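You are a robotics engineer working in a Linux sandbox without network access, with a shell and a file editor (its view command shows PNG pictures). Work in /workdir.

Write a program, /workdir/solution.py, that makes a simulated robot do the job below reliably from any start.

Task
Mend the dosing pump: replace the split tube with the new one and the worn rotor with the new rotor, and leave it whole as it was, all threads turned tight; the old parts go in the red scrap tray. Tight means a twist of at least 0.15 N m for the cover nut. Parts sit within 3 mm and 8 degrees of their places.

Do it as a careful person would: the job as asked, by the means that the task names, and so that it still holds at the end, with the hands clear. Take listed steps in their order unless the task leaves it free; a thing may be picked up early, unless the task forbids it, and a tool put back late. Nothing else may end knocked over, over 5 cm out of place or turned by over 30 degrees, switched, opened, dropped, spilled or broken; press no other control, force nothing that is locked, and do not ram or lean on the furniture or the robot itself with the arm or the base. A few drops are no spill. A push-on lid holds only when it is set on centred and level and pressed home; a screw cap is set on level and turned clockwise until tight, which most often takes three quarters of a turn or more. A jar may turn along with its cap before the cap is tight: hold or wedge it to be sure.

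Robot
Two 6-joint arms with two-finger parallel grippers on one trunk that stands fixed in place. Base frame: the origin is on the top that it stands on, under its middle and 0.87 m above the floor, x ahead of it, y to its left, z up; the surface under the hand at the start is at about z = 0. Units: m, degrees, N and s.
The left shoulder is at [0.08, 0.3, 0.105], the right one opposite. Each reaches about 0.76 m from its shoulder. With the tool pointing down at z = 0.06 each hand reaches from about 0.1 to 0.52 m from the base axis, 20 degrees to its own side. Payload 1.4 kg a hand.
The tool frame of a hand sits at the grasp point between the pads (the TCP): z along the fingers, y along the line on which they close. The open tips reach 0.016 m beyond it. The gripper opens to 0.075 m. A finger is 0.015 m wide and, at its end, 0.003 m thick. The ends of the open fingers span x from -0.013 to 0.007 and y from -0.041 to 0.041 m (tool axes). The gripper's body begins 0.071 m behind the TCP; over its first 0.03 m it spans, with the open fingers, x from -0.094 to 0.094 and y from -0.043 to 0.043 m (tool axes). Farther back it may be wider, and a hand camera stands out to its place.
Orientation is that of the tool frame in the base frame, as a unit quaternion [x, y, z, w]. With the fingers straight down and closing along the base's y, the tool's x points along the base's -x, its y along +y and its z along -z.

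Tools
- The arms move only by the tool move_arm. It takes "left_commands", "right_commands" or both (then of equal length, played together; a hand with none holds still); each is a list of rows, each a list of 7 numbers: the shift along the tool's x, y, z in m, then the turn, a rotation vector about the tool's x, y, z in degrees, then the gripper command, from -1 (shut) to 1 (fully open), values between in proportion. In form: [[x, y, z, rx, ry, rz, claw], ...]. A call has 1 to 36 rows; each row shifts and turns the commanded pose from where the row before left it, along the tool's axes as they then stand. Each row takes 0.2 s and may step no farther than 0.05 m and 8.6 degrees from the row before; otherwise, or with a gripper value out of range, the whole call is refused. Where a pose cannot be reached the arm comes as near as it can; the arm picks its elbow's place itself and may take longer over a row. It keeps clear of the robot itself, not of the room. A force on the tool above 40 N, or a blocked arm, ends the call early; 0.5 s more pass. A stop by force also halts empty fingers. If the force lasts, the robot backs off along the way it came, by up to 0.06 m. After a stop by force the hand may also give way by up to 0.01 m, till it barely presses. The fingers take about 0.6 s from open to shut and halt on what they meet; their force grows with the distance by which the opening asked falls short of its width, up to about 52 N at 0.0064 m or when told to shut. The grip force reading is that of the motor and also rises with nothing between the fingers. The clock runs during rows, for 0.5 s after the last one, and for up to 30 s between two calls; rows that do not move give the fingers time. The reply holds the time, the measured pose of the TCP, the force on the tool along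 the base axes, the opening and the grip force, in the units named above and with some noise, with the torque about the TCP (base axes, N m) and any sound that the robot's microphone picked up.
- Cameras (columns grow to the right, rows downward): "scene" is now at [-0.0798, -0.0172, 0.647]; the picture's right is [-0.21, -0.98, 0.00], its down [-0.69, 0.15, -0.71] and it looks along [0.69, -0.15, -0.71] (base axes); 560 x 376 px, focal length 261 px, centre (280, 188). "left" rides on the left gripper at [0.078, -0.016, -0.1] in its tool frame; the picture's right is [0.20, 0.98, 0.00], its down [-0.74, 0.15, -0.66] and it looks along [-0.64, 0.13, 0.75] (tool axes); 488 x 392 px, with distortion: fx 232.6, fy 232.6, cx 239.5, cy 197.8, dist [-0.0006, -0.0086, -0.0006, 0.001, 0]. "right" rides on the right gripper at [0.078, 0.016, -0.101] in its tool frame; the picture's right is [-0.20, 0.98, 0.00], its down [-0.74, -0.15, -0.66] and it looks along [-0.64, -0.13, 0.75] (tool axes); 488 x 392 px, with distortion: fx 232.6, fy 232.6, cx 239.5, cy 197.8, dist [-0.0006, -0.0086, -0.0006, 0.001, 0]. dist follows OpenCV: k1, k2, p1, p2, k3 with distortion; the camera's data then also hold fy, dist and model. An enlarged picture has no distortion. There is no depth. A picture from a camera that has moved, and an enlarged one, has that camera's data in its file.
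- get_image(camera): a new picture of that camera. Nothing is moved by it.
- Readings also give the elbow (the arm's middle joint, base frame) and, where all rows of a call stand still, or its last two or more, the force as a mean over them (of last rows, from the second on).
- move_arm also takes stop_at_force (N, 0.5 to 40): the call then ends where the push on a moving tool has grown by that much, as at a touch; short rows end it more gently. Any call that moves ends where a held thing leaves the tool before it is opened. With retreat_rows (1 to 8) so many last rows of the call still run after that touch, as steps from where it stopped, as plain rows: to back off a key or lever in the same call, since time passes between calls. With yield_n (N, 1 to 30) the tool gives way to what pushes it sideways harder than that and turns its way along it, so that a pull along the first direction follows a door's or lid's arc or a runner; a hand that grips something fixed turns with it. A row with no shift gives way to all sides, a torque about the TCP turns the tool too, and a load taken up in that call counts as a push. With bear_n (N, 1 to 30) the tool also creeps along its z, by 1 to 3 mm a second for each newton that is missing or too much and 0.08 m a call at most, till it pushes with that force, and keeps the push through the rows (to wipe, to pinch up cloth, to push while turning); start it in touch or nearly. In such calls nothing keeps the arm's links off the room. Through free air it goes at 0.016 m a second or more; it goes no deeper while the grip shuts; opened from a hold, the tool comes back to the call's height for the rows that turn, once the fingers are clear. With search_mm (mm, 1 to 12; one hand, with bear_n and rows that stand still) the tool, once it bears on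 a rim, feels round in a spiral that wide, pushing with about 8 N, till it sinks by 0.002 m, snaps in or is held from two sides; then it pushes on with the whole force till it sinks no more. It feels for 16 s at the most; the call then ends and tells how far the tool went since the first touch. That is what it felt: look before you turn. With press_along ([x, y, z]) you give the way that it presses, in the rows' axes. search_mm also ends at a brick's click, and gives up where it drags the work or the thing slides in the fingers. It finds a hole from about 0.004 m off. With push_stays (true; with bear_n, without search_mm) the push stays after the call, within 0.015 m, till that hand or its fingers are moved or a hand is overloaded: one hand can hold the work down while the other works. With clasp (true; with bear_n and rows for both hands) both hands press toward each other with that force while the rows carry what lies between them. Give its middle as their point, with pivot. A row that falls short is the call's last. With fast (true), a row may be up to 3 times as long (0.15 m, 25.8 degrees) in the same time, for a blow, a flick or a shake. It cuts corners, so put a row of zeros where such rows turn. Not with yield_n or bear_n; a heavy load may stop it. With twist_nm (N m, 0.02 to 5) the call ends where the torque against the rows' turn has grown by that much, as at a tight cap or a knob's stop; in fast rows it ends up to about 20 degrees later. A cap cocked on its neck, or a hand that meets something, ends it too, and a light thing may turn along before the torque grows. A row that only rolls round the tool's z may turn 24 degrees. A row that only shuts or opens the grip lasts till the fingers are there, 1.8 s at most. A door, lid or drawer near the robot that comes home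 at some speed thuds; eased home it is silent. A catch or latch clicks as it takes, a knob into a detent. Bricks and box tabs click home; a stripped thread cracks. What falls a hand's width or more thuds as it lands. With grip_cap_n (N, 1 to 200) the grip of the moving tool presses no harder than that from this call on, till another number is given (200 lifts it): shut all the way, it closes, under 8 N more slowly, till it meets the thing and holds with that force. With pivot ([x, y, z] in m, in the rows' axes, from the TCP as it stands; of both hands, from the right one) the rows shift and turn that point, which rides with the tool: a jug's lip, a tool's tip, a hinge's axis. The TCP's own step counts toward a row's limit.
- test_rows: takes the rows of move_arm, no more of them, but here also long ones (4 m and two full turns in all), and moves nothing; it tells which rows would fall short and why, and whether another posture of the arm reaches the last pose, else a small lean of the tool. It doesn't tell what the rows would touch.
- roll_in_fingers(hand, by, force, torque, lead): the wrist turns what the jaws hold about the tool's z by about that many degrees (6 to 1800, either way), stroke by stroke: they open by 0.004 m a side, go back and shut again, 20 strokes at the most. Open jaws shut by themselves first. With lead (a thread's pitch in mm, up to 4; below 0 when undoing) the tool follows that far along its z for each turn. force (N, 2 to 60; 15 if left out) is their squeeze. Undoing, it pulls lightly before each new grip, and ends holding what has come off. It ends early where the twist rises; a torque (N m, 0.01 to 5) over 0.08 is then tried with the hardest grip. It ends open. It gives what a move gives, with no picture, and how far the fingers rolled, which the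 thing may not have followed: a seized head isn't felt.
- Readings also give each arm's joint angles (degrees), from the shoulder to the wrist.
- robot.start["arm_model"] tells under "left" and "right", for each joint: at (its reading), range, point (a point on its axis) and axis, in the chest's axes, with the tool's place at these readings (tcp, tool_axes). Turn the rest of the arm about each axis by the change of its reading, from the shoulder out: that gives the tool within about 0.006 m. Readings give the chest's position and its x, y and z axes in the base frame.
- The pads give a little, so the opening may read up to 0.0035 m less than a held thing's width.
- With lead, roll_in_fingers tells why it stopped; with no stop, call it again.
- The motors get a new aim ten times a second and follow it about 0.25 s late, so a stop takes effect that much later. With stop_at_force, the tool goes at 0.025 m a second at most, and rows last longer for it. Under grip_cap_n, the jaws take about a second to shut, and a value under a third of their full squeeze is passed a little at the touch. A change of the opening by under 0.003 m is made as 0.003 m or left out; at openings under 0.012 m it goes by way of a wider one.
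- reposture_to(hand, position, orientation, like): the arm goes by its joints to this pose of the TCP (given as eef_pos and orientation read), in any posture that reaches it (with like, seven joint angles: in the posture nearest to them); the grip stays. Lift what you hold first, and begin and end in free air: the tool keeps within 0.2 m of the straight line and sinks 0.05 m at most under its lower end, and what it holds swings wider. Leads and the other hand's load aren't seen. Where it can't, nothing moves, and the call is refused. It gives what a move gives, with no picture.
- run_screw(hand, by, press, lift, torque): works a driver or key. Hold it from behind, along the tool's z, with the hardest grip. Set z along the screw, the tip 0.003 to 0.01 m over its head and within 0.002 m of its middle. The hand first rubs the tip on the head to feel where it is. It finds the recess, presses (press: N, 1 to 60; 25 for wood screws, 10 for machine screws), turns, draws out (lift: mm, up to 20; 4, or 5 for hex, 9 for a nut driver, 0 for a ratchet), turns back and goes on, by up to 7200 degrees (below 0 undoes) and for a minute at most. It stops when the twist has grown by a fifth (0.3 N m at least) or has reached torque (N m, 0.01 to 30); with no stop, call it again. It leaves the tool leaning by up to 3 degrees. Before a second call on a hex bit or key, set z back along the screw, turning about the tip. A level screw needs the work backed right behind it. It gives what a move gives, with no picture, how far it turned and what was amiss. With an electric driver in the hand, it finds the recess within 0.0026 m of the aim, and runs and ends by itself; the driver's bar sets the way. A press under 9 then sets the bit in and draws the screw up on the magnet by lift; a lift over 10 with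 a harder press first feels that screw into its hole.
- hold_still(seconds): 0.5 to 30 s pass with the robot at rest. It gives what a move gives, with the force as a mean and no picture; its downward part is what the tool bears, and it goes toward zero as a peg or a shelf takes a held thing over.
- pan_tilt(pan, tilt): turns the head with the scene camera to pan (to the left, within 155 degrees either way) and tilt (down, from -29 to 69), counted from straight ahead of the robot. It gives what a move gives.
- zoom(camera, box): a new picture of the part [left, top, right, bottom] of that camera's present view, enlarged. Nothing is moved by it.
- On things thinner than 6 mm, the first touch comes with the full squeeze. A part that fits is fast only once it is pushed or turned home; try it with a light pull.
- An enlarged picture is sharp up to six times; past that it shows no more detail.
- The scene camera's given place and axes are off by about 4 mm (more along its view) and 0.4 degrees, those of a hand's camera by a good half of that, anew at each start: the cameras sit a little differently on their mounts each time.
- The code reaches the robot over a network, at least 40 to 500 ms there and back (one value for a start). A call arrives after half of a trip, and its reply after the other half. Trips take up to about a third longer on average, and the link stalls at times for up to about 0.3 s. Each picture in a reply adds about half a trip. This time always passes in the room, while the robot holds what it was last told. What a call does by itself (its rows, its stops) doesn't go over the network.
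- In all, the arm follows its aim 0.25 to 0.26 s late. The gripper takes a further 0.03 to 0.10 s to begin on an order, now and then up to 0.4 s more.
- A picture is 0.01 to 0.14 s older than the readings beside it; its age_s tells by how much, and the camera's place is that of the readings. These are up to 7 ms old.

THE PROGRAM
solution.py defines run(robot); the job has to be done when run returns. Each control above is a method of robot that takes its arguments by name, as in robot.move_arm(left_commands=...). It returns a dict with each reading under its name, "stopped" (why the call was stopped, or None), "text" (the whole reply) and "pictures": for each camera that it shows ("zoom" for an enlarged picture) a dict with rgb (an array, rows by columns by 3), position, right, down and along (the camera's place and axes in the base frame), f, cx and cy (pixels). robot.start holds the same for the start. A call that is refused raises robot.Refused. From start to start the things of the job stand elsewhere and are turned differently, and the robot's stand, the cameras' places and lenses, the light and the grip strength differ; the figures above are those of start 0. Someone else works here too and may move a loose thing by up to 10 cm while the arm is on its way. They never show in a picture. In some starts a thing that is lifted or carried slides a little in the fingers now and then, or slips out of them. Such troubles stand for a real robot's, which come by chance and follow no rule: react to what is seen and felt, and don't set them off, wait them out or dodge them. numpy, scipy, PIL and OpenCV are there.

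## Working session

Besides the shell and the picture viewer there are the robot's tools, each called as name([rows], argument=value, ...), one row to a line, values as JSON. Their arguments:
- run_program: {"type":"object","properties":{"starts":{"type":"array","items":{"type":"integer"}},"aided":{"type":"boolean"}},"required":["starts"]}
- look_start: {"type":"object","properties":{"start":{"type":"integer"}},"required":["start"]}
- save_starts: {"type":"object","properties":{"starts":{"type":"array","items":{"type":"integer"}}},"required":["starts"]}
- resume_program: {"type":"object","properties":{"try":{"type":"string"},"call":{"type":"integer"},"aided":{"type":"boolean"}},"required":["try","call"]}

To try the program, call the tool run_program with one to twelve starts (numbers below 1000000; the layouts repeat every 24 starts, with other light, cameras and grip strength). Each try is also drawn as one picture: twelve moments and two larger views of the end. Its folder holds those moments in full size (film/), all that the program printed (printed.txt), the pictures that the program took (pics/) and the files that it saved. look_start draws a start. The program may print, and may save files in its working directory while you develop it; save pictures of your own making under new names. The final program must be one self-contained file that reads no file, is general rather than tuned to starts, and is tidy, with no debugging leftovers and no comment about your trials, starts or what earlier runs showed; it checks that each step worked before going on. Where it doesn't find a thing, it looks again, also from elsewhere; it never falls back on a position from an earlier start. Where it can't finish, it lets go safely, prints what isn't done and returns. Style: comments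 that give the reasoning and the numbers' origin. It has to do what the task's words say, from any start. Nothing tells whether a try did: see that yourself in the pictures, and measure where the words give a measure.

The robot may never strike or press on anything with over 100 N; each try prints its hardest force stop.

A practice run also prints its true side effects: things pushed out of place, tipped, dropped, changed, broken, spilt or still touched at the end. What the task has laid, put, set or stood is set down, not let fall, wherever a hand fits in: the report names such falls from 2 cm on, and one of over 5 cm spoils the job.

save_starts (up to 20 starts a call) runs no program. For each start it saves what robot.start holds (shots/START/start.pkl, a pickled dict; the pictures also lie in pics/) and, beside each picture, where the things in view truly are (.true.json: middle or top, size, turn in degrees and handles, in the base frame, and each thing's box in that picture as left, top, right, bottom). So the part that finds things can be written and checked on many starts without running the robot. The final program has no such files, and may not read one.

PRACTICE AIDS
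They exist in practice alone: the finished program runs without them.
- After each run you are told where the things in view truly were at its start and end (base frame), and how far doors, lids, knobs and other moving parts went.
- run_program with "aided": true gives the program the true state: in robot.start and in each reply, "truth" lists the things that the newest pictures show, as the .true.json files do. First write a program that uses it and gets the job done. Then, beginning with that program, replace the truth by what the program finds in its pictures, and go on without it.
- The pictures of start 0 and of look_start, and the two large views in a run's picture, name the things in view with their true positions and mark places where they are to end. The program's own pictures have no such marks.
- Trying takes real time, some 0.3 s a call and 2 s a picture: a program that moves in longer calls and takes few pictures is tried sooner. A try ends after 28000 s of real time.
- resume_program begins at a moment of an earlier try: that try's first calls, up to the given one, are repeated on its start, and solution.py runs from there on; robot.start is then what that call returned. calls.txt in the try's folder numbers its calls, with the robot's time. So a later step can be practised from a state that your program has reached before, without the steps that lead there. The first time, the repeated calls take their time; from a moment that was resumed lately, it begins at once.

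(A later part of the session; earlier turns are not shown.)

```bash
cd /workdir; sed -n 268,360p src/g_job.py; cat src/f_things.py
```

```text
    def reach_round(self, arm, thing, grasp, width):
        """Bring the open fingers round a thing, looking again on the way down."""
        self.get_ready(arm)
        arm.grip(min(OPEN, width + 0.02))
        start = self.where(thing)
        just_over = moved(start, thing.points)[:, 2].max() - (start @ grasp @ shift(z=PINCH))[2, 3] + 0.012
        across = (start @ grasp)[:3, 1]
        away = (UP - across * across[2]) / (1 - across[2] ** 2)  # upward, but square to the way the fingers close
        for height, reach in ((max(self.headroom(start), just_over + 0.01), 0.03), (just_over, 0.004), (0, 0.004)):
            start = self.where(thing)
            hand = shift(*away * height) @ start @ grasp
            if not (arm.travel(hand, ABOVE_ALL) if height > just_over else arm.settle(hand)):
                self.shunned.append(start @ grasp)
                raise Missed()
            self.sight(arm, thing, reach)
            if apart(start, self.where(thing))[0] > reach + 0.005:  # it has been moved
                raise Missed()
        arm.settle(self.where(thing) @ grasp)

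    def take(self, arm, thing, grasp, width):
        if abs(arm.grip(0) - width) > 0.004:
            raise Missed(thing)
        thing.place = self.where(thing)
        self.fitted.pop(thing, None)
        arm.load, arm.hold, arm.bite = thing, inverse(arm.hand) @ thing.place, arm.width
        arm.hold[1, 3] -= (arm.hold @ grasp @ shift(z=PINCH))[1, 3]  # the fingers centre what they close on
        arm.line(shift(z=self.headroom(thing.place)) @ arm.as_true(arm.aim), step=0.006)
        say('lifted', thing.name, arm.lag(), arm.width, truth(thing.name))
        self.check_load(arm)

    def check_load(self, arm):
        if arm.width < arm.bite - 0.004:
            thing, arm.load = arm.load, None
            thing.place = arm.hand @ arm.hold
            say('LOST', thing.name, truth(thing.name))
            raise Missed(thing)

    def let_go(self, arm):
        """Ease the push, open just enough to clear the thing, and rise."""
        arm.line(shift(z=arm.lag() - 0.002) @ arm.as_true(arm.aim))
        thing, arm.load = arm.load, None
        thing.place = arm.hand @ arm.hold
        arm.grip(min(OPEN, arm.bite + 0.016))
        arm.line(shift(z=max(self.headroom(thing.place), 0.03)) @ arm.hand, step=0.01)

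    def carry(self, arm, place):
        arrived = arm.travel(place @ inverse(arm.hold), STUD_TOP + 0.01)
        self.check_load(arm)
        if not arrived:
            self.shunned.append(shift(z=-self.headroom(place)) @ place @ inverse(arm.hold))
            raise Missed()

    def set_down(self, arm, goal, base=None):
        """Lower the load by feel; base is the thing that it goes into, which gets a last look."""
        thing = arm.load
        self.carry(arm, shift(z=0.045) @ goal)
        self.sight_load(arm)
        if base:
            within = inverse(base.place) @ goal
            self.sight(arm, base, 0.025)
            goal = base.place @ within
        arm.settle(shift(z=0.012) @ goal @ inverse(arm.hold), 0.0015)
        for depth in np.arange(0, 0.025, 0.006):
            arm.line(shift(z=-depth) @ goal @ inverse(arm.hold), step=0.004)
            if arm.lag() > 0.005:
                break
        self.check_load(arm)
        self.let_go(arm)
        self.sight(arm, thing, 0.008)
        say('set', thing.name, six(inverse(goal) @ thing.place), truth(thing.name))

    # Fitting parts ----------------------------------------------------------------------------

    def over_seat(self, arm, seat, height):
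        return self.pump.place @ shift(z=height) @ seat @ inverse(arm.hold)

    def off_seat(self, arm, seat):
        return inverse(self.pump.place @ seat) @ arm.hand @ arm.hold

    def line_up(self, arm, seat, height):
        """Look at the pump and the load, and correct, until there is little left to correct."""
        for reach in (0.012, 0.004, 0.004, 0.004):
            self.sight_pump(arm, reach)
            self.sight_load(arm)
            off = self.off_seat(arm, seat)
            say('line up', height, six(off))
            arm.settle(self.over_seat(arm, seat, height), 0.5 * MM)
            if np.hypot(*off[:2, 3]) < 0.0015 and apart(off, np.eye(4))[1] < 1:
                break

    def sink(self, arm, seat, height):
        """Ease the load down to a height above its seat. True if it got there.


# ----------------------------------------------------------------------------------------------
# The things of the job, and how they are found on the bench.
# ----------------------------------------------------------------------------------------------

class Thing:
    """What is known of a thing: its looks, how to hold it, where it belongs and where it is.

    paint and bulk: the colour that gives it away, and the most that a patch of it measures across.
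    period: the turn after which it looks the same. rolls: the turns about x in which it can lie.
    holds: each pinch that the hand may take it by, with its width between the fingers (mm).
    gates: heights above its seat at which it is lined up before it enters a narrower gap, each with
    the shift along y at which it goes in best (mm).
    """

    def __init__(self, name, solids, paint, bulk, period=360, rolls=(0,), holds=(), seat=DECK, gates=()):
        self.name, self.solids, self.paint, self.bulk, self.period = name, solids, paint, bulk, period
        self.rolls, self.holds, self.seat, self.gates = rolls, holds, seat, np.array(gates) * MM
        self.points = corners(solids)
        self.middle = (self.points.min(0) + self.points.max(0)) / 2
        self.hull = Solid('', self.points / MM)
        self.place = None

    def body(self):
        return moved(self.place, self.points)

    def lying(self, attitude):
        """The pose that is turned like this one, with its middle over the origin and its lowest point level with it."""
        turned = pose(attitude[:3, :3])
        return shift(*-moved(turned, self.middle)[:2], -moved(turned, self.points)[:, 2].min()) @ turned


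# The stretch of bench that the arms reach, seen from above in cells of 2.5 mm.
CELL = 0.0025
BENCH = np.stack(np.meshgrid(np.arange(0.08, 0.62, CELL), np.arange(-0.48, 0.48, CELL), indexing='ij'), -1)
OVERVIEW = [(x, y, 0) for x, y in product(BENCH[[0, -1], 0, 0], BENCH[0, [0, -1], 1])]


def from_above(picture, height):
    """The colour of each cell of the bench, true for what is at that height, and whether it is in view."""
    seen = moved(inverse(picture.camera), np.dstack([BENCH, np.full(BENCH.shape[:2], height)]))
    flat = picture.pixels(seen)
    return picture.colours(flat), np.all((flat > 0) & (flat < picture.size), axis=2) & (seen[..., 2] > 0)


def bare_bench(picture):
    """Cells between the arms' feet that are even in colour, and not the dark board that carries the robot."""
    rgb, shown = from_above(picture, 0)
    logs = np.log(cv2.medianBlur(rgb.astype(np.uint8), 5).astype(np.float32) + 8)
    even = cv2.morphologyEx(logs, cv2.MORPH_GRADIENT, np.ones((3, 3), np.uint8)).max(2) < 0.15
    even &= shown & (np.abs(BENCH[..., 1]) < 0.36)
    light = logs.max(2)
    return np.uint8(even & (light > np.median(light[even & (BENCH[..., 0] > 0.25)]) - 0.4))


def covered(picture, points, margin):
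    """The cells of the bench that lie behind these points in a picture, or within a margin of that."""
    eye = picture.camera[:3, 3]
    behind = eye + (points - eye) * eye[2] / (eye[2] - points[:, 2:])
    cells = np.zeros(BENCH.shape[:2], np.uint8)
    cv2.fillConvexPoly(cells, cv2.convexHull(np.int32((behind[:, 1::-1] - BENCH[0, 0, ::-1]) / CELL)), 1)
    return cv2.dilate(cells, np.ones((3, 3), np.uint8), iterations=int(margin / CELL))


def coloured(picture, thing):
    """How much each cell looks like a patch of the thing's paint."""
    rgb, shown = from_above(picture, thing.middle[2])
    tone, like = shade(thing.paint, cv2.GaussianBlur(rgb, (0, 0), 0.6))
    side = int(thing.bulk / CELL) | 1
    return like * shown * ramp(tone - cv2.morphologyEx(tone, cv2.MORPH_OPEN, np.ones((side, side), np.uint8)), 0.1, 0.3)


def changed(picture, before, thing):
    """How much each cell differs from an earlier picture, apart from the exposure."""
    now, then = (np.log(cv2.GaussianBlur(from_above(one, thing.middle[2])[0], (0, 0), 0.6) + 8) for one in (picture, before))
    return ramp(np.abs(now - then - np.median(now - then, (0, 1))).max(2), 0.12, 0.25)


def likely_places(picture, patch, paint, thing, solids, rolls):
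    """The spots where a patch has the shape of the thing's parts in that paint, the best first.

    Gives for each its score and, for each roll, the poses that would explain it.
    """
    half = int(np.linalg.norm(thing.points - thing.middle, axis=1).max() / CELL) + 6
    middle = np.array([*BENCH.mean((0, 1)), thing.middle[2]])
    cells = middle + CELL * np.array(list(product(range(-half, half + 1), range(-half, half + 1), [0])))
    rays = unit(moved(inverse(picture.camera), cells))
    kinds = [(roll, yaw) for roll in rolls for yaw in range(0, max(thing.period, 180 * (roll % 180 > 0)), 10)]
    poses = [shift(z=0.002) @ thing.lying(turn('z', yaw) @ turn('x', roll)) for roll, yaw in kinds]
    overlap = []
    for place in poses:
        paints = first_hit([(solids, inverse(picture.camera) @ shift(*middle[:2]) @ place)], rays)[0]
        paints = paints.reshape(2 * half + 1, -1)
        shape = np.float32(np.char.startswith(paints, paint) & (paints != ''))
        near = cv2.dilate(np.float32(paints != ''), np.ones((9, 9)))
        both, found = (cv2.filter2D(np.float32(patch), -1, mask, borderType=cv2.BORDER_CONSTANT) for mask in (shape, near))
        overlap.append(both / (shape.sum() + found - both + 1))
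    overlap = np.array(overlap)
    if thing.place is not None:  # what was moved or has fallen is seldom more than 20 cm from where it was
        overlap /= 1 + (np.linalg.norm(BENCH - moved(thing.place, thing.middle)[:2], axis=2) / 0.2) ** 4
    for _ in range(4):
        spot = BENCH[np.unravel_index(overlap.argmax(), overlap.shape)[1:]]
        close = np.linalg.norm(BENCH - spot, axis=2) < 0.6 * half * CELL
        scores, spots = overlap[:, close].max(1), BENCH[close][overlap[:, close].argmax(1)]
        if scores.max() < 0.08:
            return
        groups = [[k for k in np.argsort(-scores) if kinds[k][0] == roll] for roll in rolls]
        yield scores.max(), [[shift(*spots[k]) @ poses[k] for k in group if scores[k] > 0.8 * scores[group[0]]]
                             for group in groups]
        overlap[:, close] = 0


def best_fit(picture, solids, guesses, spread):
    best = (None, 0.0)
    for guess in guesses:
        best = max(best, fit(picture, solids, guess, reach=0.015, spread=spread), key=lambda one: one[1])
        if best[1] > 0.75:
            break
    return best


def identify(picture, thing, solids, groups, pump):
    """The pose among groups of guesses that explains a close picture best, and its share.

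    Lying flat on the bench counts a little more than the same share in a pose with more freedom. Given
    the pump's place, the thing may also lean on something or lie on the pump, nearer along the same ray.
    """
    results = [(*best_fit(picture, solids, guesses, (0.2, 0.2, 10, 15, 15, 1)), 0.04) for guesses in groups]
    if pump is not None:
        middle = moved(groups[0][0], thing.middle)
        ray = picture.camera[:3, 3] - middle
        for level in (0, 0.05, 0.08):  # the bench, the pump's deck and wall, its cover
            raised = shift(*ray * level / ray[2])
            if level == 0 or np.linalg.norm((moved(raised, middle) - pump[:3, 3])[:2]) < 0.09:
                results += [(*best_fit(picture, solids, [raised @ guess for guess in guesses], (10, 10, 10, 15, 15, 8)), 0)
                            for guesses in groups]
    say('  shares', [round(r[1], 2) for r in results])
    return max(results, key=lambda one: one[1] + one[2])[:2]


def search(eye, thing, solids, before, pump, others):
    """Look over the whole bench for a thing, then closely at each likely spot: its pose and share.

    Old and new parts look alike, so a fit right where one of the others lies is taken for that one.
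    """
    overview = eye.photo(OVERVIEW, 0.03)
    rolls = (0,) if pump is None else thing.rolls
    spots = list(likely_places(overview, coloured(overview, thing), thing.paint, thing, solids, rolls))
    if before is not None:
        spots += likely_places(overview, changed(overview, before, thing), '', thing, solids, rolls)
    best = (None, 0.0)
    for score, groups in sorted(spots, key=lambda one: -one[0]):
        close = eye.photo(moved(groups[0][0], thing.points), 0.03)
        place, share = identify(close, thing, solids, groups, pump)
        trace('search', close, solids, groups[0][0] if place is None else place, [], thing.name, score, [len(g) for g in groups], share, '' if place is None else (moved(place, thing.middle).round(3).tolist(), round(heading(place[:3, 0])), round(tilt(place))), truth(thing.name))
        if share > best[1] and all(np.linalg.norm(moved(place, thing.middle) - other) > 0.015 for other in others):
            best = (place, share)
        if best[1] > 0.65:
            break
    return best
```

```bash
cd /workdir; cat src/a_geom.py src/b_solids.py src/c_models.py src/e_arm.py
```

```text
from itertools import product, takewhile

import cv2
import numpy as np
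from scipy.ndimage import gaussian_filter1d
from scipy.spatial import ConvexHull
from scipy.spatial.transform import Rotation

MM = 0.001
UP = np.array([0.0, 0.0, 1.0])


# ----------------------------------------------------------------------------------------------
# Poses are 4 x 4 matrices, lengths are metres, angles are degrees.
# ----------------------------------------------------------------------------------------------

def pose(rotation=np.eye(3), position=(0, 0, 0)):
    out = np.eye(4)
    out[:3, :3] = rotation
    out[:3, 3] = position
    return out


def shift(x=0.0, y=0.0, z=0.0):
    return pose(position=(x, y, z))


def turn(axis, degrees):
    return pose(Rotation.from_euler(axis, degrees, degrees=True).as_matrix())


def inverse(a):
    return pose(a[:3, :3].T, -a[:3, :3].T @ a[:3, 3])


def rigid(a):
    """The same pose without the rounding errors that would grow from one look to the next."""
    return pose(Rotation.from_matrix(a[:3, :3]).as_matrix(), a[:3, 3])


def moved(a, points):
    return np.asarray(points) @ a[:3, :3].T + a[:3, 3]


def unit(v):
    return v / np.maximum(np.linalg.norm(v, axis=-1, keepdims=True), 1e-12)


def wrap(degrees, period=360.0):
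    return (degrees + period / 2) % period - period / 2


def heading(v):
    return float(np.degrees(np.arctan2(v[1], v[0])))


def tilt(a):
    return float(np.degrees(np.arccos(np.clip(a[2, 2], -1, 1))))


def apart(a, b):
    """Distance and angle between two poses."""
    angle = Rotation.from_matrix(a[:3, :3].T @ b[:3, :3]).magnitude()
    return float(np.linalg.norm(a[:3, 3] - b[:3, 3])), float(np.degrees(angle))


# ----------------------------------------------------------------------------------------------
# Shapes. A thing is a list of convex solids, each of one paint, given in millimetres.
# ----------------------------------------------------------------------------------------------

class Solid:
    def __init__(self, paint, points):
        self.paint = paint
        self.points = np.asarray(points, float) * MM
        planes = ConvexHull(self.points).equations
        self.planes = planes[np.unique(planes.round(6), axis=0, return_index=True)[1]]
        self.centre = self.points.mean(0)
        self.radius = np.linalg.norm(self.points - self.centre, axis=1).max()

    def entry(self, eye, rays):
        """Which unit rays from the eye enter the solid, and how far along."""
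        to = self.centre - eye
        near = np.flatnonzero(to @ to - (rays @ to) ** 2 < self.radius ** 2)
        slope = rays[near] @ self.planes[:, :3].T
        at = -(self.planes[:, :3] @ eye + self.planes[:, 3]) / np.where(slope == 0, 1e-12, slope)
        enter = np.where(slope < 0, at, -np.inf).max(1)
        leave = np.where(slope >= 0, at, np.inf).min(1)
        hit = (enter < leave) & (enter > 0)
        return near[hit], enter[hit]

    def gap(self, points):
        """How far points lie outside the solid, at least; below zero inside it."""
        return (points @ self.planes[:, :3].T + self.planes[:, 3]).max(1)


def block(paint, x, y, z):
    return Solid(paint, list(product(x, y, z)))


def slab(paint, x, y, z, corner, bevel, arc=5):
    """A block with its upright edges rounded by corner and the rest by bevel."""
    points = []
    for quarter, (sx, sy) in enumerate(((1, 1), (0, 1), (0, 0), (1, 0))):
        middle = np.array([x[sx] - (2 * sx - 1) * corner, y[sy] - (2 * sy - 1) * corner])
        for a, b in product(np.radians(90 * quarter + np.linspace(0, 90, arc)), np.radians((0, 30, 60, 90))):
            px, py = middle + (corner - bevel * (1 - np.cos(b))) * np.array([np.cos(a), np.sin(a)])
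            points += [(px, py, z[0] + bevel * (1 - np.sin(b))), (px, py, z[1] - bevel * (1 - np.sin(b)))]
    return Solid(paint, np.unique(np.round(points, 6), axis=0))


def disc(paint, x, y, radius, z, bevel=0.0):
    return slab(paint, (x - radius, x + radius), (y - radius, y + radius), z, radius, bevel, arc=9)


def pipe(paint, path, radii):
    """Round pieces along a level path, with one radius for each of its points."""
    path = np.asarray(path, float)
    across = unit(np.cross(np.gradient(path, axis=0), UP))
    a = np.radians(np.arange(0, 360, 20))[:, None]
    rings = [p + r * (np.cos(a) * side + np.sin(a) * UP) for p, side, r in zip(path, across, radii)]
    return [Solid(paint, np.vstack(pair)) for pair in zip(rings, rings[1:])]


def horseshoe(radius, end, step):
    """A half circle on the side of +y with two straight legs down to y = end."""
    bend = [(radius * np.cos(a), radius * np.sin(a)) for a in np.radians(np.arange(0, 181, step))]
    return [(radius, end), *bend, (-radius, end)]


def placed(solids, at):
    return [Solid(s.paint, moved(at, s.points) / MM) for s in solids]


def corners(solids):
    return np.vstack([s.points for s in solids])


# ----------------------------------------------------------------------------------------------
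# The pump and its parts, with sizes measured from close pictures. All of them have their origin
# at the bottom of the pump's axis; x runs along the tube's bar and y from the bar to the bend.
# Paints named in PAINTS are told by their colour, 'hidden' only covers up what lies behind it,
# and any other paint shows as an edge of whatever colour.
# ----------------------------------------------------------------------------------------------

def housing():
    # The body's lower edge is lost in its own shadow, and a label breaks up its front.
    solids = [slab('blue', (-60, 60), (-76, 64), (8, 46), 6, 6), slab('hidden', (-60, 60), (-76, 64), (4, 14), 6, 0),
              block('hidden', (-41, 41), (-76.3, -75), (10, 36)), block('plate', (-82, 82), (-57.4, 49.2), (0, 4.5))]
    solids += [disc('bolt', x, y, 4.1, (8.2, 8.5)) for x, y in product((-71, 71), (-48, 38))]
    cuts = list(zip(horseshoe(40.6, -45, 10), horseshoe(46.7, -45, 10)))
    for near, far in zip(cuts, cuts[1:]):
        for paint, heights in (('blue', (45, 58.9)), ('crest', (58.9, 59))):
            solids.append(Solid(paint, [(x, y, z) for (x, y), z in product(near + far, heights)]))
    for x, y in (((45, 49), (-63, -46)), ((-49, -45), (-63, -46)), ((-18, 18), (-62, -58.2))):
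        solids += [block('blue', x, y, (45, 53.6)), block('crest', x, y, (53.6, 53.7))]
    # The shaft mirrors the body; only its shoulder and the thread on top of it are bright.
    shoulder = [(x * r, y * r, z) for x, y, (r, z) in product((-1, 1), (-1, 1), ((5.45, 65.5), (3.5, 68)))]
    return solids + [block('blue', (-5.45, 5.45), (-5.45, 5.45), (45, 65.5)), Solid('pale', shoulder),
                     disc('hidden', 0, 0, 3, (68, 89)), disc('pale', 0, 0, 3, (89, 101.5), 1)]


def cassette(hose):
    """The tube on its bar, with a tab to hold it by and two barbs."""
    path = [(x, y, 6) for x, y in [(33.5, -48), *horseshoe(33.5, -6, 15), (-33.5, -48)]]
    solids = [slab('pale', (-44, 44), (-57, -46), (0, 14), 1.5, 1.5),
              slab('pale', (-13, 13), (-57, -46), (10, 36), 2, 2), *pipe(hose, path, [6] * len(path))]
    for x, (ys, radii) in product((-33.5, 33.5), (((-74, -68), (3, 4.6)), ((-68, -62), (3.4, 4.6)),
                                                  ((-62, -54), (3.4, 3.4)))):
        solids += pipe('pale', [(x, y, 7) for y in ys], radii)
    return solids


def rotor(paint, rollers):
    """Two plates on a hub with a square hole, and a roller between them at either end."""
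    solids = [slab(paint, (-25, 25), (-10, 10), (14, 24), 8, 0.9), slab(paint, (-25, 25), (-10, 10), (0, 3), 8, 0.9),
              block(paint, (-7.6, 7.6), (-10, 10), (1, 20)), block('hole', (-6, 6), (-6, 6), (-0.05, 0.1)),
              block('hole', (-6, 6), (-6, 6), (23.9, 24.05))]
    for x in (-17, 17):
        solids += [disc('pin', x, 0, 2.5, (23.7, 24.1)), disc(rollers, x, 0, 9, (3, 14))]
    return solids


def hood():
    """The clear cover with its blue knob; of the skirt only the two ends show as edges."""
    return [Solid('glass', [(x, y, z) for (x, y), z in product(horseshoe(51, -42, 6), (28, 31))]),
            block('glass', (48, 51), (-42, -32), (0, 29)), block('glass', (-51, -48), (-42, -32), (0, 29)),
            disc('blue', 0, 0, 19, (31, 45), 0.5), disc('hole', 0, 0, 3.6, (44.7, 45.05))]


def fingers(width, paint):
    """Both fingers in the tool frame, as two wedges each, and the gripper's body behind them."""
    solids = [block('hidden', (-30, 6), (-90, 90), (-80, -37))]
    for side in (1, -1):
        cuts = [[(x, side * (width / MM / 2 + y), z) for x in xs for y in (0, thick)]
                for xs, thick, z in (((-5.1, 6.7), 2.9, 14.8), ((-26.2, 6.5), 7.7, -12.1), ((-42, 6.8), 24.6, -53.7))]
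        solids += [Solid(paint, cuts[0] + cuts[1]), Solid(paint, cuts[1] + cuts[2])]
    return solids


PUMP = housing()
NEW_TUBE, OLD_TUBE = cassette('pale'), cassette('orange')
NEW_ROTOR, OLD_ROTOR = rotor('orange', 'pale'), rotor('worn', 'black')
COVER = hood()
NUT = [Solid('black', corners([disc('', 0, 0, 14.7, (0, 15), 0.5), disc('', 0, 0, 13, (17, 17.95))]) / MM),
       disc('black top', 0, 0, 13, (17.9, 18)), disc('hole', 0, 0, 3.4, (-0.05, 0.1))]
TRAY = [Solid('red', corners([slab('', (-80, 80), (-108.5, 108.5), (28, 32), 13, 1.5),
                              slab('', (-77, 77), (-106.5, 106.5), (0, 4), 6, 1.5)]) / MM)]
TRAY_FLOOR = np.array([0.075, 0.104])  # half its length and width
DECK = shift(z=0.046)
NUT_SEAT = shift(z=0.091)


# ----------------------------------------------------------------------------------------------
# One arm with its hand and camera.
# ----------------------------------------------------------------------------------------------

class Trouble(Exception):
    """A step that did not work and can't be put right."""


JOINTS = [0, 1, 3, 4, 5, 6]  # the readings list seven joints, of which the third is not there
DOWN = pose(np.diag([-1.0, 1.0, -1.0]))
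OPEN = 0.075


def hand_at(position, facing, lean=0.0):
    """Fingers down, the camera looking toward a heading, the tips leaning that way by lean."""
    return shift(*position) @ turn('z', facing) @ turn('y', -lean) @ DOWN


class Arm(Eye):
    def __init__(self, robot, side):
        super().__init__(robot, side)
        start = robot.start
        model = start['arm_model'][side]
        self.rest = np.array(model['at'])[JOINTS]
        self.limits = np.array(model['range'])[JOINTS]
        self.pivots, self.axes = np.array(model['point'])[JOINTS], unit(np.array(model['axis'])[JOINTS])
        self.chest = pose(np.array(start['chest axes']).T, start['chest position'])
        self.tool = pose(Rotation.from_matrix(np.array(model['tool_axes']).T).as_matrix(), model['tcp'])
        self.foot = moved(self.chest, self.pivots[0])
        self.note(start)
        self.mount = inverse(self.reading) @ self.wide.camera
        self.offset, self.skew = np.zeros(3), np.eye(3)
        self.jaw, self.aim = OPEN, self.reading
        self.load = self.hold = self.bite = None  # the thing in the fingers, its pose in the tool frame, its width

    def note(self, reply):
        side = self.name
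        self.reply = reply
        self.reading = pose(Rotation.from_quat(reply[side + '_orientation']).as_matrix(), reply[side + '_eef_pos'])
        self.angles = np.array(reply[side + '_joint angles'])[JOINTS]
        self.width = reply[side + '_width']
        self.force = np.array(reply[side + '_ft_force'])
        self.twist = -np.array(reply[side + '_wrist_torque']) @ self.reading[:3, 2]  # clockwise, seen from behind
        return reply

    # The motors' reading and the hand's true pose differ by an offset and a skew of some degrees. The
    # skew comes from the joints beyond the first, so it swings round with the arm. Both change slowly
    # with the posture, and each look at the pump renews them.
    @property
    def hand(self):
        return self.as_true(self.reading)

    def swing(self, position):
        return turn('z', self.bearing(position))[:3, :3]

    def as_true(self, reading):
        swing = self.swing(reading[:3, 3])
        return pose(swing @ self.skew @ swing.T @ reading[:3, :3], reading[:3, 3] + self.offset)

    def as_read(self, hand):
        swing = self.swing(hand[:3, 3] - self.offset)
        return pose(swing @ self.skew.T @ swing.T @ hand[:3, :3], hand[:3, 3] - self.offset)

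    def is_at(self, hand):
        swing = self.swing(self.reading[:3, 3])
        self.offset = hand[:3, 3] - self.reading[:3, 3]
        self.skew = swing.T @ rigid(hand)[:3, :3] @ self.reading[:3, :3].T @ swing

    def bearing(self, position):
        return heading(np.asarray(position)[:2] - self.foot[:2])

    def forward(self, angles):
        """The tool's pose at these joint angles, and its rate of change per radian of each."""
        frame, axes, pivots = self.chest, [], []
        turns = Rotation.from_rotvec(self.axes * np.radians(angles - self.rest)[:, None]).as_matrix()
        for axis, pivot, rotation in zip(self.axes, self.pivots, turns):
            axes.append(frame[:3, :3] @ axis)
            pivots.append(moved(frame, pivot))
            frame = frame @ pose(rotation, pivot - rotation @ pivot)
        frame = frame @ self.tool
        return frame, np.vstack([np.cross(axes, frame[:3, 3] - np.array(pivots)).T, np.transpose(axes)])

    def solve(self, hand):
        """Joint angles for a true pose, and the degrees left to the nearest joint's end."""
        goal = self.as_read(hand)
        angles = self.rest.copy()
        swing = self.bearing(goal[:3, 3])
        angles[0] += np.sign(self.axes[0, 2]) * (swing - self.bearing(moved(self.chest, self.tool[:3, 3])))
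        angles[5] = np.sign(self.axes[5, 2]) * wrap(heading(goal[:3, 1]) - 90 - swing)
        for _ in range(25):
            frame, rates = self.forward(angles)
            miss = np.r_[goal[:3, 3] - frame[:3, 3], Rotation.from_matrix(goal[:3, :3] @ frame[:3, :3].T).as_rotvec()]
            if np.abs(miss).max() < 2e-5:
                angles[5] = wrap(angles[5])
                return angles, float(np.minimum(angles - self.limits[:, 0], self.limits[:, 1] - angles).min())
            step = np.degrees(np.linalg.solve(rates.T @ rates + 1e-6 * np.eye(6), rates.T @ miss))
            angles += step * min(1.0, 25 / np.abs(step).max())
        return angles, -90.0

    def play(self, steps, **options):
        """Run one row for each step: a pose (as read) to aim at, or a number to set the jaw to."""
        rows = []
        for there in steps:
            if np.ndim(there) == 0:
                self.jaw, there = there, self.aim
            step = inverse(self.aim) @ there
            spin = np.degrees(Rotation.from_matrix(step[:3, :3]).as_rotvec())
            rows.append([round(float(v), 6) for v in (*step[:3, 3], *spin, 2 * self.jaw / OPEN - 1)])
            self.aim = there
        for first in range(0, len(rows), 36):
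            reply = self.note(self.robot.move_arm(**{self.name + '_commands': rows[first:first + 36]}, **options))
            if reply['stopped'] or 'out of reach' in reply['text']:
                self.aim = self.reading
                break
        return reply

    def straight(self, hand, step=0.015):
        """Steps that lead straight from the present aim to a true pose."""
        here, goal = self.aim, self.as_read(hand)
        distance, angle = apart(here, goal)
        count = int(max(distance / step, angle / 6)) + 1
        spin = Rotation.from_matrix(goal[:3, :3] @ here[:3, :3].T).as_rotvec()
        return [pose(Rotation.from_rotvec(spin * k).as_matrix() @ here[:3, :3],
                     here[:3, 3] + (goal[:3, 3] - here[:3, 3]) * k) for k in np.arange(1, count + 1) / count]

    def line(self, hand, step=0.015, **options):
        return self.play(self.straight(hand, step), **options)

    def settle(self, hand, within=0.7 * MM):
        """Sag and friction leave the tool off its aim, so add what is missing. False if it is blocked."""
        short = np.zeros(3)
        for _ in range(4):
            distance, angle = apart(self.hand, hand)
            if distance < within and angle < 0.5:
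                break
            self.aim = self.reading
            self.line(hand)
            short += (hand - self.hand)[:3, 3]
            if np.linalg.norm(short) > 0.014:  # more than sag explains, and 10 N on whatever is in the way
                return False
        self.aim = self.as_read(hand)
        return True

    def lag(self):
        """How far the tool stays above its aim: beyond 4 mm or so it rests on something."""
        return self.reading[2, 3] - self.aim[2, 3]

    def spare(self, *hands):
        return min(self.solve(hand)[1] for hand in hands)

    def lowest(self):
        """The points of the fingers and their load, in the tool frame."""
        points = corners(fingers(OPEN, '')[1:])
        return np.vstack([points, moved(self.hold, self.load.points)]) if self.load else points

    def aloft(self, hand, height):
        """The pose above this one, tipped outward no more than the wrist needs, that clears a height."""
        points = self.lowest()
        about = shift(*hand[:3, 3]) @ turn('z', self.bearing(hand[:3, 3]))
        for tip in range(0, 50, 4):
            tipped = about @ turn('y', -tip) @ inverse(about) @ hand
            tipped = shift(z=max(0.0, height - moved(tipped, points)[:, 2].min())) @ tipped
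            if self.spare(tipped) > 2:
                return tipped
        raise Trouble('a place is out of the %s arm\'s reach' % self.name)

    def travel(self, hand, height):
        """Rise, go over by the joints, which keeps each within its range, and come down on a true pose."""
        first, last = (self.solve(self.aloft(end, height))[0] for end in (self.hand, hand))
        stops = [self.angles]
        for share in np.linspace(0, 1, 5):
            over = self.forward(first + (last - first) * share)[0]
            stops.append(self.solve(self.aloft(self.as_true(over), height))[0])
        stops.append(self.solve(hand)[0])
        path = [self.forward(a + (b - a) * k)[0] for a, b in zip(stops, stops[1:]) for k in np.linspace(0, 1, 60)]
        effort = np.cumsum([0] + [max(d / 0.03, a / 7) for d, a in map(apart, path, path[1:])])
        marks = np.linspace(0, effort[-1], int(effort[-1]) + 2)[1:]
        self.aim = path[0]
        stopped = self.play([path[min(len(path) - 1, i)] for i in np.searchsorted(effort, marks)])['stopped']
        return not stopped and self.settle(hand, 0.002)

    def grip(self, width):
        self.play([width])
        return self.width

    def camera(self):
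        return self.hand @ self.mount

    def photo(self, points, margin):
        picture = super().photo(points, margin)
        picture.blind = [(fingers(self.width, 'hidden'), inverse(self.mount))]
        return picture

    def carried(self):
        return [(self.load.solids, self.hand @ self.hold)] if self.load else []

    def look(self, solids, guess, others, reach, spread):
        """Fit a thing in a new picture, and if that goes badly in a wider one: its pose and share."""
        best = (guess, 0.0)
        for reach, spread in ((reach, spread), (reach + 0.02, np.maximum(spread, (5, 5, 5, 10, 10, 10)))):
            picture = self.photo(moved(guess, corners(solids)), max(reach, 0.008))
            result = fit(picture, solids, guess, others, reach, spread)
            trace('look', picture, solids, result[0], others, result[1])
            if result[1] > best[1] + 0.05:
                best = result
            if best[1] > 0.68:
                break
        return best

    def calibrate(self):
        """The camera sits a few millimetres off its given place; the fingertips show by how much."""
        tips = fingers(self.width, 'black')
        picture = super().photo(moved(self.hand, corners(tips[1::2])), 0.01)
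        place, share = fit(picture, tips, self.hand, reach=0.007, spread=(0.01, 0.01, 0.01, 4, 4, 4))
        trace('calibrate', picture, tips, place, [], share, ((inverse(self.hand) @ place)[:3, 3] / MM).round(1))
        if share > 0.6:
            self.mount = inverse(place) @ self.camera()
        return share > 0.6
```

```bash
cd /workdir; cat src/d_fit.py exp/dev.py exp/main.py; cat tools/mk.sh tools/off.py tools/o.sh
```

```text
# ----------------------------------------------------------------------------------------------
# Fitting a thing's outline to a picture.
# ----------------------------------------------------------------------------------------------

# Each paint has a tone, made of the logarithms of red, green and blue, that is higher in it than in
# whatever it may lie on, and the two values between which a colour comes to count as that paint.
# Differences of logarithms are ratios, which hold in shade and under any exposure.
PAINTS = {'blue': (lambda r, g, b: b - g, 0.2, 0.45),
          'orange': (lambda r, g, b: g - b, 0.25, 0.45),
          'red': (lambda r, g, b: r - g, 0.6, 0.9),
          'pale': (lambda r, g, b: np.minimum(r, g), 3.9, 4.5),
          'black': (lambda r, g, b: -np.maximum(np.maximum(r, g), b), -4.95, -4.55)}


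def ramp(value, zero, one):
    return np.clip((value - zero) / (one - zero), 0, 1)


def shade(paint, rgb):
    """A paint's tone in these colours, and from 0 to 1 how much they look like it."""
    formula, zero, one = PAINTS[paint]
    tone = formula(*np.moveaxis(np.log(rgb + 8), -1, 0))
    return tone, ramp(tone, zero, one)


class Picture:
    """An undistorted picture with its camera's place (x right, y down, z along the view)."""

    def __init__(self, data):
        self.rgb = np.asarray(data['rgb'], np.float32)
        self.f = float(data['f'])
        self.centre = np.array([data['cx'], data['cy']], float)
        self.size = np.array(self.rgb.shape[1::-1])
        u, _, vt = np.linalg.svd(np.array([data['right'], data['down'], data['along']], float).T)
        self.camera = pose(u @ vt, data['position'])
        self.blind = []  # what rides with the camera and covers part of its view

    def pixels(self, seen):
        return self.f * seen[..., :2] / np.maximum(seen[..., 2:], 0.005) + self.centre

    def rays(self, pixels):
        flat = (np.asarray(pixels, float) - self.centre) / self.f
        return unit(np.concatenate([flat, np.ones_like(flat[..., :1])], -1))

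    def colours(self, pixels):
        at = (pixels - 0.5).astype(np.float32)
        return cv2.remap(self.rgb, at[..., 0], at[..., 1], cv2.INTER_LINEAR, borderMode=cv2.BORDER_REPLICATE)

    def seen(self, things):
        """(solids, pose) pairs of the base frame as the camera has them, with what rides on it."""
        return [(solids, inverse(self.camera) @ place) for solids, place in things] + self.blind


def first_hit(things, rays):
    """Paint and distance of what each ray meets first among (solids, pose in the camera) pairs."""
    paint = np.full(len(rays), '', dtype='U12')
    depth = np.full(len(rays), np.inf)
    for solids, place in things:
        eye, turned = inverse(place)[:3, 3], rays @ place[:3, :3]
        for solid in solids:
            which, far = solid.entry(eye, turned)
            nearer = far < depth[which]
            depth[which[nearer]], paint[which[nearer]] = far[nearer], solid.paint
    return paint, depth


def outline(picture, solids, place, others=(), spacing=4.0):
    """Points of a thing at which the picture must show a paint end: their normals and that paint."""
    points, normals, paints = [np.zeros((0, 3))], [np.zeros((0, 2))], []
    for solid in solids:
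        seen = moved(place, solid.points)
        if solid.paint == 'hidden' or seen[:, 2].min() < 0.01:
            continue
        flat = picture.pixels(seen)
        ring = cv2.convexHull(flat.astype(np.float32), returnPoints=False)[:, 0]
        ahead = np.roll(ring, -1)
        sides = flat[ahead] - flat[ring]
        length = np.linalg.norm(sides, axis=1)
        ends = np.cumsum(length)
        along = np.arange(spacing / 2, ends[-1], spacing)
        side = np.searchsorted(ends, along)
        share = (1 - (ends[side] - along) / length[side])[:, None]
        points.append(solid.points[ring[side]] * (1 - share) + solid.points[ahead[side]] * share)
        normals.append(unit(sides[side, ::-1] * (1, -1)))
        paints += [solid.paint] * len(side)
    points, normals, paints = np.vstack(points), np.vstack(normals), np.array(paints, dtype='U12')
    flat = picture.pixels(moved(place, points))
    keep = np.all((flat > 4) & (flat < picture.size - 4), axis=1)
    points, normals, paints, flat = points[keep], normals[keep], paints[keep], flat[keep]
    met, depth = first_hit([(solids, place), *others], picture.rays(np.vstack([flat - 1.5 * normals,
                                                                             flat + 1.5 * normals])))
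    inside, beyond = met[:len(flat)], met[len(flat):]
    in_front = depth[len(flat):] > np.linalg.norm(moved(place, points), axis=1) - 2 * MM
    keep = (inside == paints) & (beyond != paints) & (beyond != 'hidden') & in_front
    return points[keep], normals[keep], paints[keep]


def edge_scores(picture, flat, normals, paints, reach):
    """For each whole pixel along each normal: how well a step there fits the paint, and where it is."""
    gap = 3  # blur spreads a step over up to three pixels either way
    steps = np.arange(-reach - gap, reach + gap + 1)
    along = normals[:, None, ::-1] * (1, -1)
    line = flat[:, None] + steps[None, :, None] * normals[:, None]
    rgb = sum(picture.colours(line + k * along) for k in (-1, 0, 1)) / 3
    slope = np.linalg.norm(gaussian_filter1d(rgb, 0.9, axis=1, order=1, mode='nearest'), axis=2)
    fits = np.full((len(flat), 2 * reach + 1), 0.6, np.float32)  # an edge of no known colour counts less
    for paint in set(paints) & set(PAINTS):
        rows = paints == paint
        tone, like = shade(paint, rgb[rows])
        fits[rows] = like[:, :-2 * gap] * ramp(tone[:, :-2 * gap] - tone[:, 2 * gap:], 0.05, 0.3)
    before, here, after = slope[:, gap - 1:-gap - 1], slope[:, gap:-gap], slope[:, gap + 1:-gap + 1]
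    peak = (here >= before) & (here > after)
    fine = 0.5 * (before - after) / np.minimum(before + after - 2 * here, -1e-6)
    return np.where(peak, fits * here / (here + 8), 0), np.clip(fine, -0.5, 0.5) + steps[gap:-gap]


def match(picture, solids, place, others, reach, plain=True):
    """The outline's points, their normals, and the pixel and weight of the best step near each."""
    points, normals, paints = outline(picture, solids, place, others)
    if len(points) == 0:
        return points, normals, normals, np.zeros(0)
    flat = picture.pixels(moved(place, points))
    score, offset = edge_scores(picture, flat, normals, paints, reach)
    best = np.argmax(score * np.exp(-0.5 * (offset / reach) ** 2), axis=1)
    rows = np.arange(len(points))
    weight = ramp(score[rows, best], 0.06, 0.35) * (plain | np.isin(paints, list(PAINTS)))
    return points, normals, flat + offset[rows, best, None] * normals, weight


def residuals(picture, place, points, normals, found):
    """Pixels from each point to its edge, and how they change as the thing turns and shifts."""
    seen = moved(place, points)
    miss = np.sum((found - picture.pixels(seen)) * normals, axis=1)
    push = np.c_[normals, -np.sum(normals * seen[:, :2], axis=1) / seen[:, 2]] * picture.f / seen[:, 2:]
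    push = push @ place[:3, :3]
    return miss, np.c_[np.cross(points, push), push]


def vote(picture, solids, place, others, reach, spins=(0,), nearer=(0,)):
    """Slide the outline within reach to where most of it meets fitting edges: that share and pose."""
    points, normals, paints = outline(picture, solids, place, others, spacing=6.0)
    if len(points) < 10:
        return 0.0, place
    seen = moved(place, points)
    flat, middle = picture.pixels(seen), seen.mean(0)
    span = reach * picture.f / middle[2]
    wide = int(1.7 * span) + 1
    score = edge_scores(picture, flat, normals, paints, wide)[0]
    score = gaussian_filter1d(np.minimum(score, 0.5), max(1.0, span / 16), axis=1)
    slides = np.array(list(product(np.linspace(-span, span, 25), repeat=2)))
    across = slides @ normals.T + wide + 0.5
    best = (0.0, place)
    for spin, closer in product(spins, nearer):
        about = pose(Rotation.from_rotvec(np.radians(spin) * unit(middle)).as_matrix(), closer * unit(middle))
        start = np.sum((picture.pixels(moved(about, seen)) - flat) * normals, axis=1)
        votes = score[np.arange(len(flat)), np.clip((start + across).astype(int), 0, 2 * wide)].mean(1)
        if votes.max() > best[0]:
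            best = (votes.max(), shift(*slides[votes.argmax()] * middle[2] / picture.f) @ about @ place)
    return best


def snap(picture, solids, place, guess, others, reach, prior, plain=True):
    """Pull the outline onto the edges within a reach that shrinks to four pixels or 1 mm, the models' own error."""
    pixels = picture.f / np.linalg.norm(place[:3, 3])
    span, least, share, settled = reach * pixels, max(4.0, MM * pixels), 0.0, 0
    while settled < 2:
        span = max(least, span)
        points, normals, found, weight = match(picture, solids, place, others, int(span), plain)
        if weight.sum() < 8:
            return place, 0.0
        for _ in range(5):
            back = inverse(place) @ guess
            miss, slopes = residuals(picture, place, points, normals, found)
            scale = span / 4
            trust = slopes.T * (weight / (1 + (miss / scale) ** 2) ** 2 / (2 * scale) ** 2)
            pull = trust @ miss + prior @ np.r_[Rotation.from_matrix(back[:3, :3]).as_rotvec(), back[:3, 3]]
            step = np.linalg.solve(prior + trust @ slopes, pull)
            place = place @ pose(Rotation.from_rotvec(step[:3]).as_matrix(), step[3:])
        share = float(np.mean((np.abs(miss) < 0.375 * least) * ramp(weight, 0, 0.5)))
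        settled += span == least
        span *= 0.65
    return place, share


def fit(picture, solids, guess, others=(), reach=0.012, spread=(6, 6, 6, 15, 15, 15)):
    """Refine a thing's pose from a picture, looking for edges within reach; others may cover it.

    spread tells how far the guess may be off (degrees about, and mm along, the base's axes).
    Returns the pose and the share of its outline that lies on edges.
    """
    axes = np.kron(np.eye(2), guess[:3, :3])
    prior = axes.T @ np.diag(1 / np.r_[np.radians(spread[:3]), np.array(spread[3:]) * MM] ** 2) @ axes
    place = guess = inverse(picture.camera) @ guess
    others, steps = picture.seen(others), np.linspace(-1, 1, 5)
    while reach > 4 * MM:
        place = vote(picture, solids, place, others, reach, steps * min(6, 300 * reach), steps * reach / 2)[1]
        reach *= 0.4
    # Plain edges run side by side a few millimetres apart and can catch the wrong line, while those
    # of a known colour can't. So try with and without them, and start afresh while that still gains.
    best = snap(picture, solids, place, guess, others, 3 * MM, prior)
    for wide in (10 * MM, 6 * MM, 8 * MM):
        rough = snap(picture, solids, best[0], guess, others, wide, prior, plain=False)[0]
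        again = snap(picture, solids, rough, guess, others, 3 * MM, prior)
        gain = again[1] - best[1]
        best = max(best, again, key=lambda result: result[1])
        if gain < 0.02 and best[1] > 0.7:
            break
    return rigid(picture.camera @ best[0]), best[1]


class Eye:
    """A camera that takes enlarged pictures of places in the base frame."""

    def __init__(self, robot, name):
        self.robot, self.name = robot, name
        self.wide = Picture(robot.start['pictures'][name])

    def camera(self):
        return self.wide.camera

    def photo(self, points, margin):
        seen = moved(inverse(self.camera()), points)
        flat = self.wide.pixels(seen)
        pad = self.wide.f * margin / np.median(np.linalg.norm(seen, axis=1))
        low = np.clip(flat.min(0) - pad, 0, self.wide.size - 40)
        high = np.clip(flat.max(0) + pad, low + 40, self.wide.size)
        reply = self.robot.zoom(camera=self.name, box=[int(v) for v in (*low, *high)])
        picture = Picture(reply['pictures']['zoom'])
        picture.camera = self.camera()
        return picture

import sys, pickle as _pk, time as _tm
np.set_printoptions(precision=2, suppress=True, linewidth=200)
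_OUT=open('out.txt','w'); _TR=[]; _ROBOT=[None]
_T0=_tm.time()
def say(*a): print('[%d|%d]'%(_ROBOT[0].last.get('time',0),_tm.time()-_T0),*[round(float(x),4) if isinstance(x,(float,np.floating)) else x for x in a],file=_OUT,flush=True)
def six(T): return np.r_[T[:3,3]*1000,np.degrees(Rotation.from_matrix(T[:3,:3]).as_rotvec())].round(1)
_SOL={}
def trace(name,p,solids,place,others,*info):
    n=len(_TR); say('#%d'%n,name,*[round(float(i),2) if isinstance(i,(float,np.floating)) else i for i in info])
    pack=lambda L:[([_SOL.setdefault(id(s),(s,(s.paint,s.points.astype(np.float32))))[1] for s in S],T) for S,T in L]
    _TR.append(dict(name=name,pics=[dict(jpg=cv2.imencode('.jpg',p.rgb.astype(np.uint8),[1,95,cv2.IMWRITE_JPEG_SAMPLING_FACTOR,cv2.IMWRITE_JPEG_SAMPLING_FACTOR_444])[1],f=p.f,cx=p.centre[0],cy=p.centre[1],position=p.camera[:3,3],right=p.camera[:3,0],down=p.camera[:3,1],along=p.camera[:3,2])],things=pack([(solids,inverse(p.camera)@place)]),others=pack(p.seen(others))))
def truth(name):
    t=_ROBOT[0].truth.get(name)
    return (t['centre'],t['yaw'],t['tilt']) if t else ''
_JOB=[None]; _SLIPS={}; _RNG=[None]
def inject(s,kw):
    J=_JOB[0]
    if not J or not SLIP: return
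    for a in J.arms:
        key=a.name+'_commands'; rows=kw.get(key)
        if rows and a.load and len(rows)>=4 and np.linalg.norm(np.array(rows)[:,:3],axis=1).sum()>0.03 and _SLIPS.get(a.load.name,0)<SLIP[1] and _RNG[0].random()<SLIP[0]*(2 if len(rows)>11 else 1):
            _SLIPS[a.load.name]=_SLIPS.get(a.load.name,0)+1; k=int(_RNG[0].integers(1,len(rows)-1))
            kw[key]=[r if i<k else r[:6]+[min(1,2*(a.bite+0.008)/OPEN-1)] for i,r in enumerate(rows[:k+4])]; say('INJECT',a.load.name,k,len(rows))
            return key
class Log:
    def __init__(s,robot):
        s.robot=robot; s.start=robot.start; s.Refused=robot.Refused; s.items=[('start',{},s.strip(robot.start))]; s.last=robot.start; s.truth={}; s.see(robot.start)
    def see(s,r):
        for t in r.get('truth',[]): s.truth[t['name']]=t
    def strip(s,r):
        r=dict(r)
        if 'pictures' in r: r['pictures']={k:{a:b for a,b in v.items() if a!='rgb'} for k,v in r['pictures'].items()}
        return r
    def __getattr__(s,n):
        f=getattr(s.robot,n)
        def g(**kw):
            slip=n=='move_arm' and inject(s,kw)
            r=f(**kw)
            if slip:
                s.items.append((n,kw,s.strip(r))); kw={slip:[[0,0,0,0,0,0,-1]]}; r=dict(f(**kw)); r['stopped']='slip'
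            s.items.append((n,kw,s.strip(r))); s.see(r)
            if 'left_eef_pos' in r: s.last=r
            extra=[l for l in r['text'].split('\n') if not l.startswith(('time:','left_','right_','chest ','head pan','taken','stops so far')) and 'joints allow a turn' not in l and 'of its own' not in l]
            if extra or r['stopped']: say('   call',len(s.items)-1,n,'STOP' if r['stopped'] else '',' | '.join(extra))
            return r
        return g
def run(robot):
    R=Log(robot); _ROBOT[0]=R; t0=_tm.time()
    try: main(R)
    except Exception:
        import traceback; say('CRASH',' < '.join('%s:%d'%(f.name,f.lineno) for f in traceback.extract_tb(sys.exc_info()[2])[::-1]),repr(sys.exc_info()[1]))
    finally:
        say('real',round(_tm.time()-t0),'cpu',round(_tm.process_time())); _pk.dump(R.items,open('log.pkl','wb')); _pk.dump(_TR,open('trace.pkl','wb'))
def _state(J):
    d=dict(things={t.name:t.place for t in J.things},fitted={t.name:s for t,s in J.fitted.items()},ready=[a.name for a in J.ready],
           arms={a.name:{k:getattr(a,k) for k in('mount','offset','skew','jaw','aim','reading','angles','width')} for a in J.arms},head=J.head.wide.camera,before=J.before and dict(jpg=cv2.imencode('.jpg',J.before.rgb.astype(np.uint8),[1,92])[1],f=J.before.f,cx=J.before.centre[0],cy=J.before.centre[1]))
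    st={k:v for k,v in J.robot.start.items() if k!='truth'}
    st['pictures']={k:{a:(b if a!='rgb' else b.shape) for a,b in v.items()} for k,v in st['pictures'].items()}
    d['start']=st; d['truth']=J.robot.truth; d['calls']=len(J.robot.items)-1+(RESUME['calls'] if RESUME else 0)
    return d
def main(R):
    first=0
    if RESUME:
        st=dict(RESUME['start']); st['pictures']={k:{a:(b if a!='rgb' else np.zeros(b,np.uint8)) for a,b in v.items()} for k,v in st['pictures'].items()}
        R.start=st; R.truth.update(RESUME['truth'])
    J=Job(R); _JOB[0]=J; _RNG[0]=np.random.default_rng(int(abs(R.start['right_eef_pos'][2]*1e4+R.start['pictures']['scene']['position'][0]*1e6))+SEED)
    if RESUME:
        by={t.name:t for t in J.things}; first=RESUME['step']
        for n,p in RESUME['things'].items(): by[n].place=p
        J.fitted={by[n]:s for n,s in RESUME['fitted'].items()}; J.ready={a for a in J.arms if a.name in RESUME['ready']}
        for a in J.arms: a.__dict__.update(RESUME['arms'][a.name])
        J.head.wide.camera=RESUME['head']; b=RESUME.get('before')
        if b: J.before=Picture(dict(b,rgb=cv2.imdecode(b['jpg'],1),right=(1,0,0),down=(0,1,0),along=(0,0,1),position=(0,0,0))); J.before.camera=RESUME['head']
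    for k,(name,step) in enumerate(J.steps()):
        if k<first: continue
        d=_state(J); d['step']=k; _pk.dump(d,open('state%d.pkl'%k,'wb')); say('=== STEP',k,name,'after call',d['calls'])
        J.attempt(step)
    for a in J.arms: J.park(a)
    say('END',*[(n,truth(n)) for n in('dosing pump','new tube','new rotor','pump cover','cover nut')])
#!/bin/sh
# mk.sh [RUN_START step] : dev build, optionally resuming at a step
cd /workdir
if [ -n "$1" ]; then python3 - "$1" "$2" > tmp/resume.py <<'P'
import sys,glob,base64,pickle
r,s=sys.argv[1].split('_'); d=f'/workdir/runs/{int(r):03d}_start{s}'; b=open(f'{d}/state{sys.argv[2]}.pkl','rb').read()
print('import base64; RESUME=_pk.loads(base64.b64decode(%r))'%base64.b64encode(b)); print('try',d.split('/')[-1],'call',pickle.loads(b)['calls'],file=sys.stderr)
P
else echo "RESUME=None" > tmp/resume.py; fi
echo "SLIP=${SLIP:-None}; SEED=${SEED:-0}" >> tmp/resume.py
cat src/[a-z]_*.py exp/dev.py tmp/resume.py ${MAIN:-exp/main.py} > solution.py; python3 -c "import ast;ast.parse(open('solution.py').read())"
"""offline Job from a checkpoint"""
import sys,glob,pickle,json; sys.path.insert(0,'/workdir/tools')
for f in sorted(glob.glob('/workdir/src/[a-z]_*.py')): exec(compile(open(f).read(),f,'exec'))
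np.set_printoptions(precision=3,suppress=True,linewidth=200)
def say(*a): pass
def trace(*a): pass
def truth(n): return ''
def six(T): return np.r_[T[:3,3]*1000,np.degrees(Rotation.from_matrix(T[:3,:3]).as_rotvec())].round(1)
class Fake:
    Refused=Exception
def job(run,k):
    r,s=run.split('_'); d=f'/workdir/runs/{int(r):03d}_start{s}'; S=pickle.load(open(f'{d}/state{k}.pkl','rb'))
    R=Fake(); st=dict(S['start']); st['pictures']={k:{a:(b if a!='rgb' else np.zeros(b,np.uint8)) for a,b in v.items()} for k,v in st['pictures'].items()}; R.start=st
    J=Job(R); by={t.name:t for t in J.things}
    for n,p in S['things'].items(): by[n].place=p
    J.fitted={by[n]:s for n,s in S['fitted'].items()}
    for a in J.arms: a.__dict__.update(S['arms'][a.name])
    J.head.wide.camera=S['head']; J.park=lambda arm:None; J.dir=d; J.S=S
    return J
def picture(path):
    j=json.load(open(path.replace('.png','.json'))); j['rgb']=cv2.imread(path)[...,::-1]; return j
#!/bin/sh
# o.sh run start [grep pattern] [width]
grep -E "${3:-.}" /workdir/runs/$(printf %03d $1)_start$2/out.txt | grep -v "^  File\|^    \|^Traceback" | sed -E 's/ +/ /g; s/\[ /[/g; s/^\[([0-9]+)\|[0-9]+\]/\1/' | cut -c1-${4:-150}
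```

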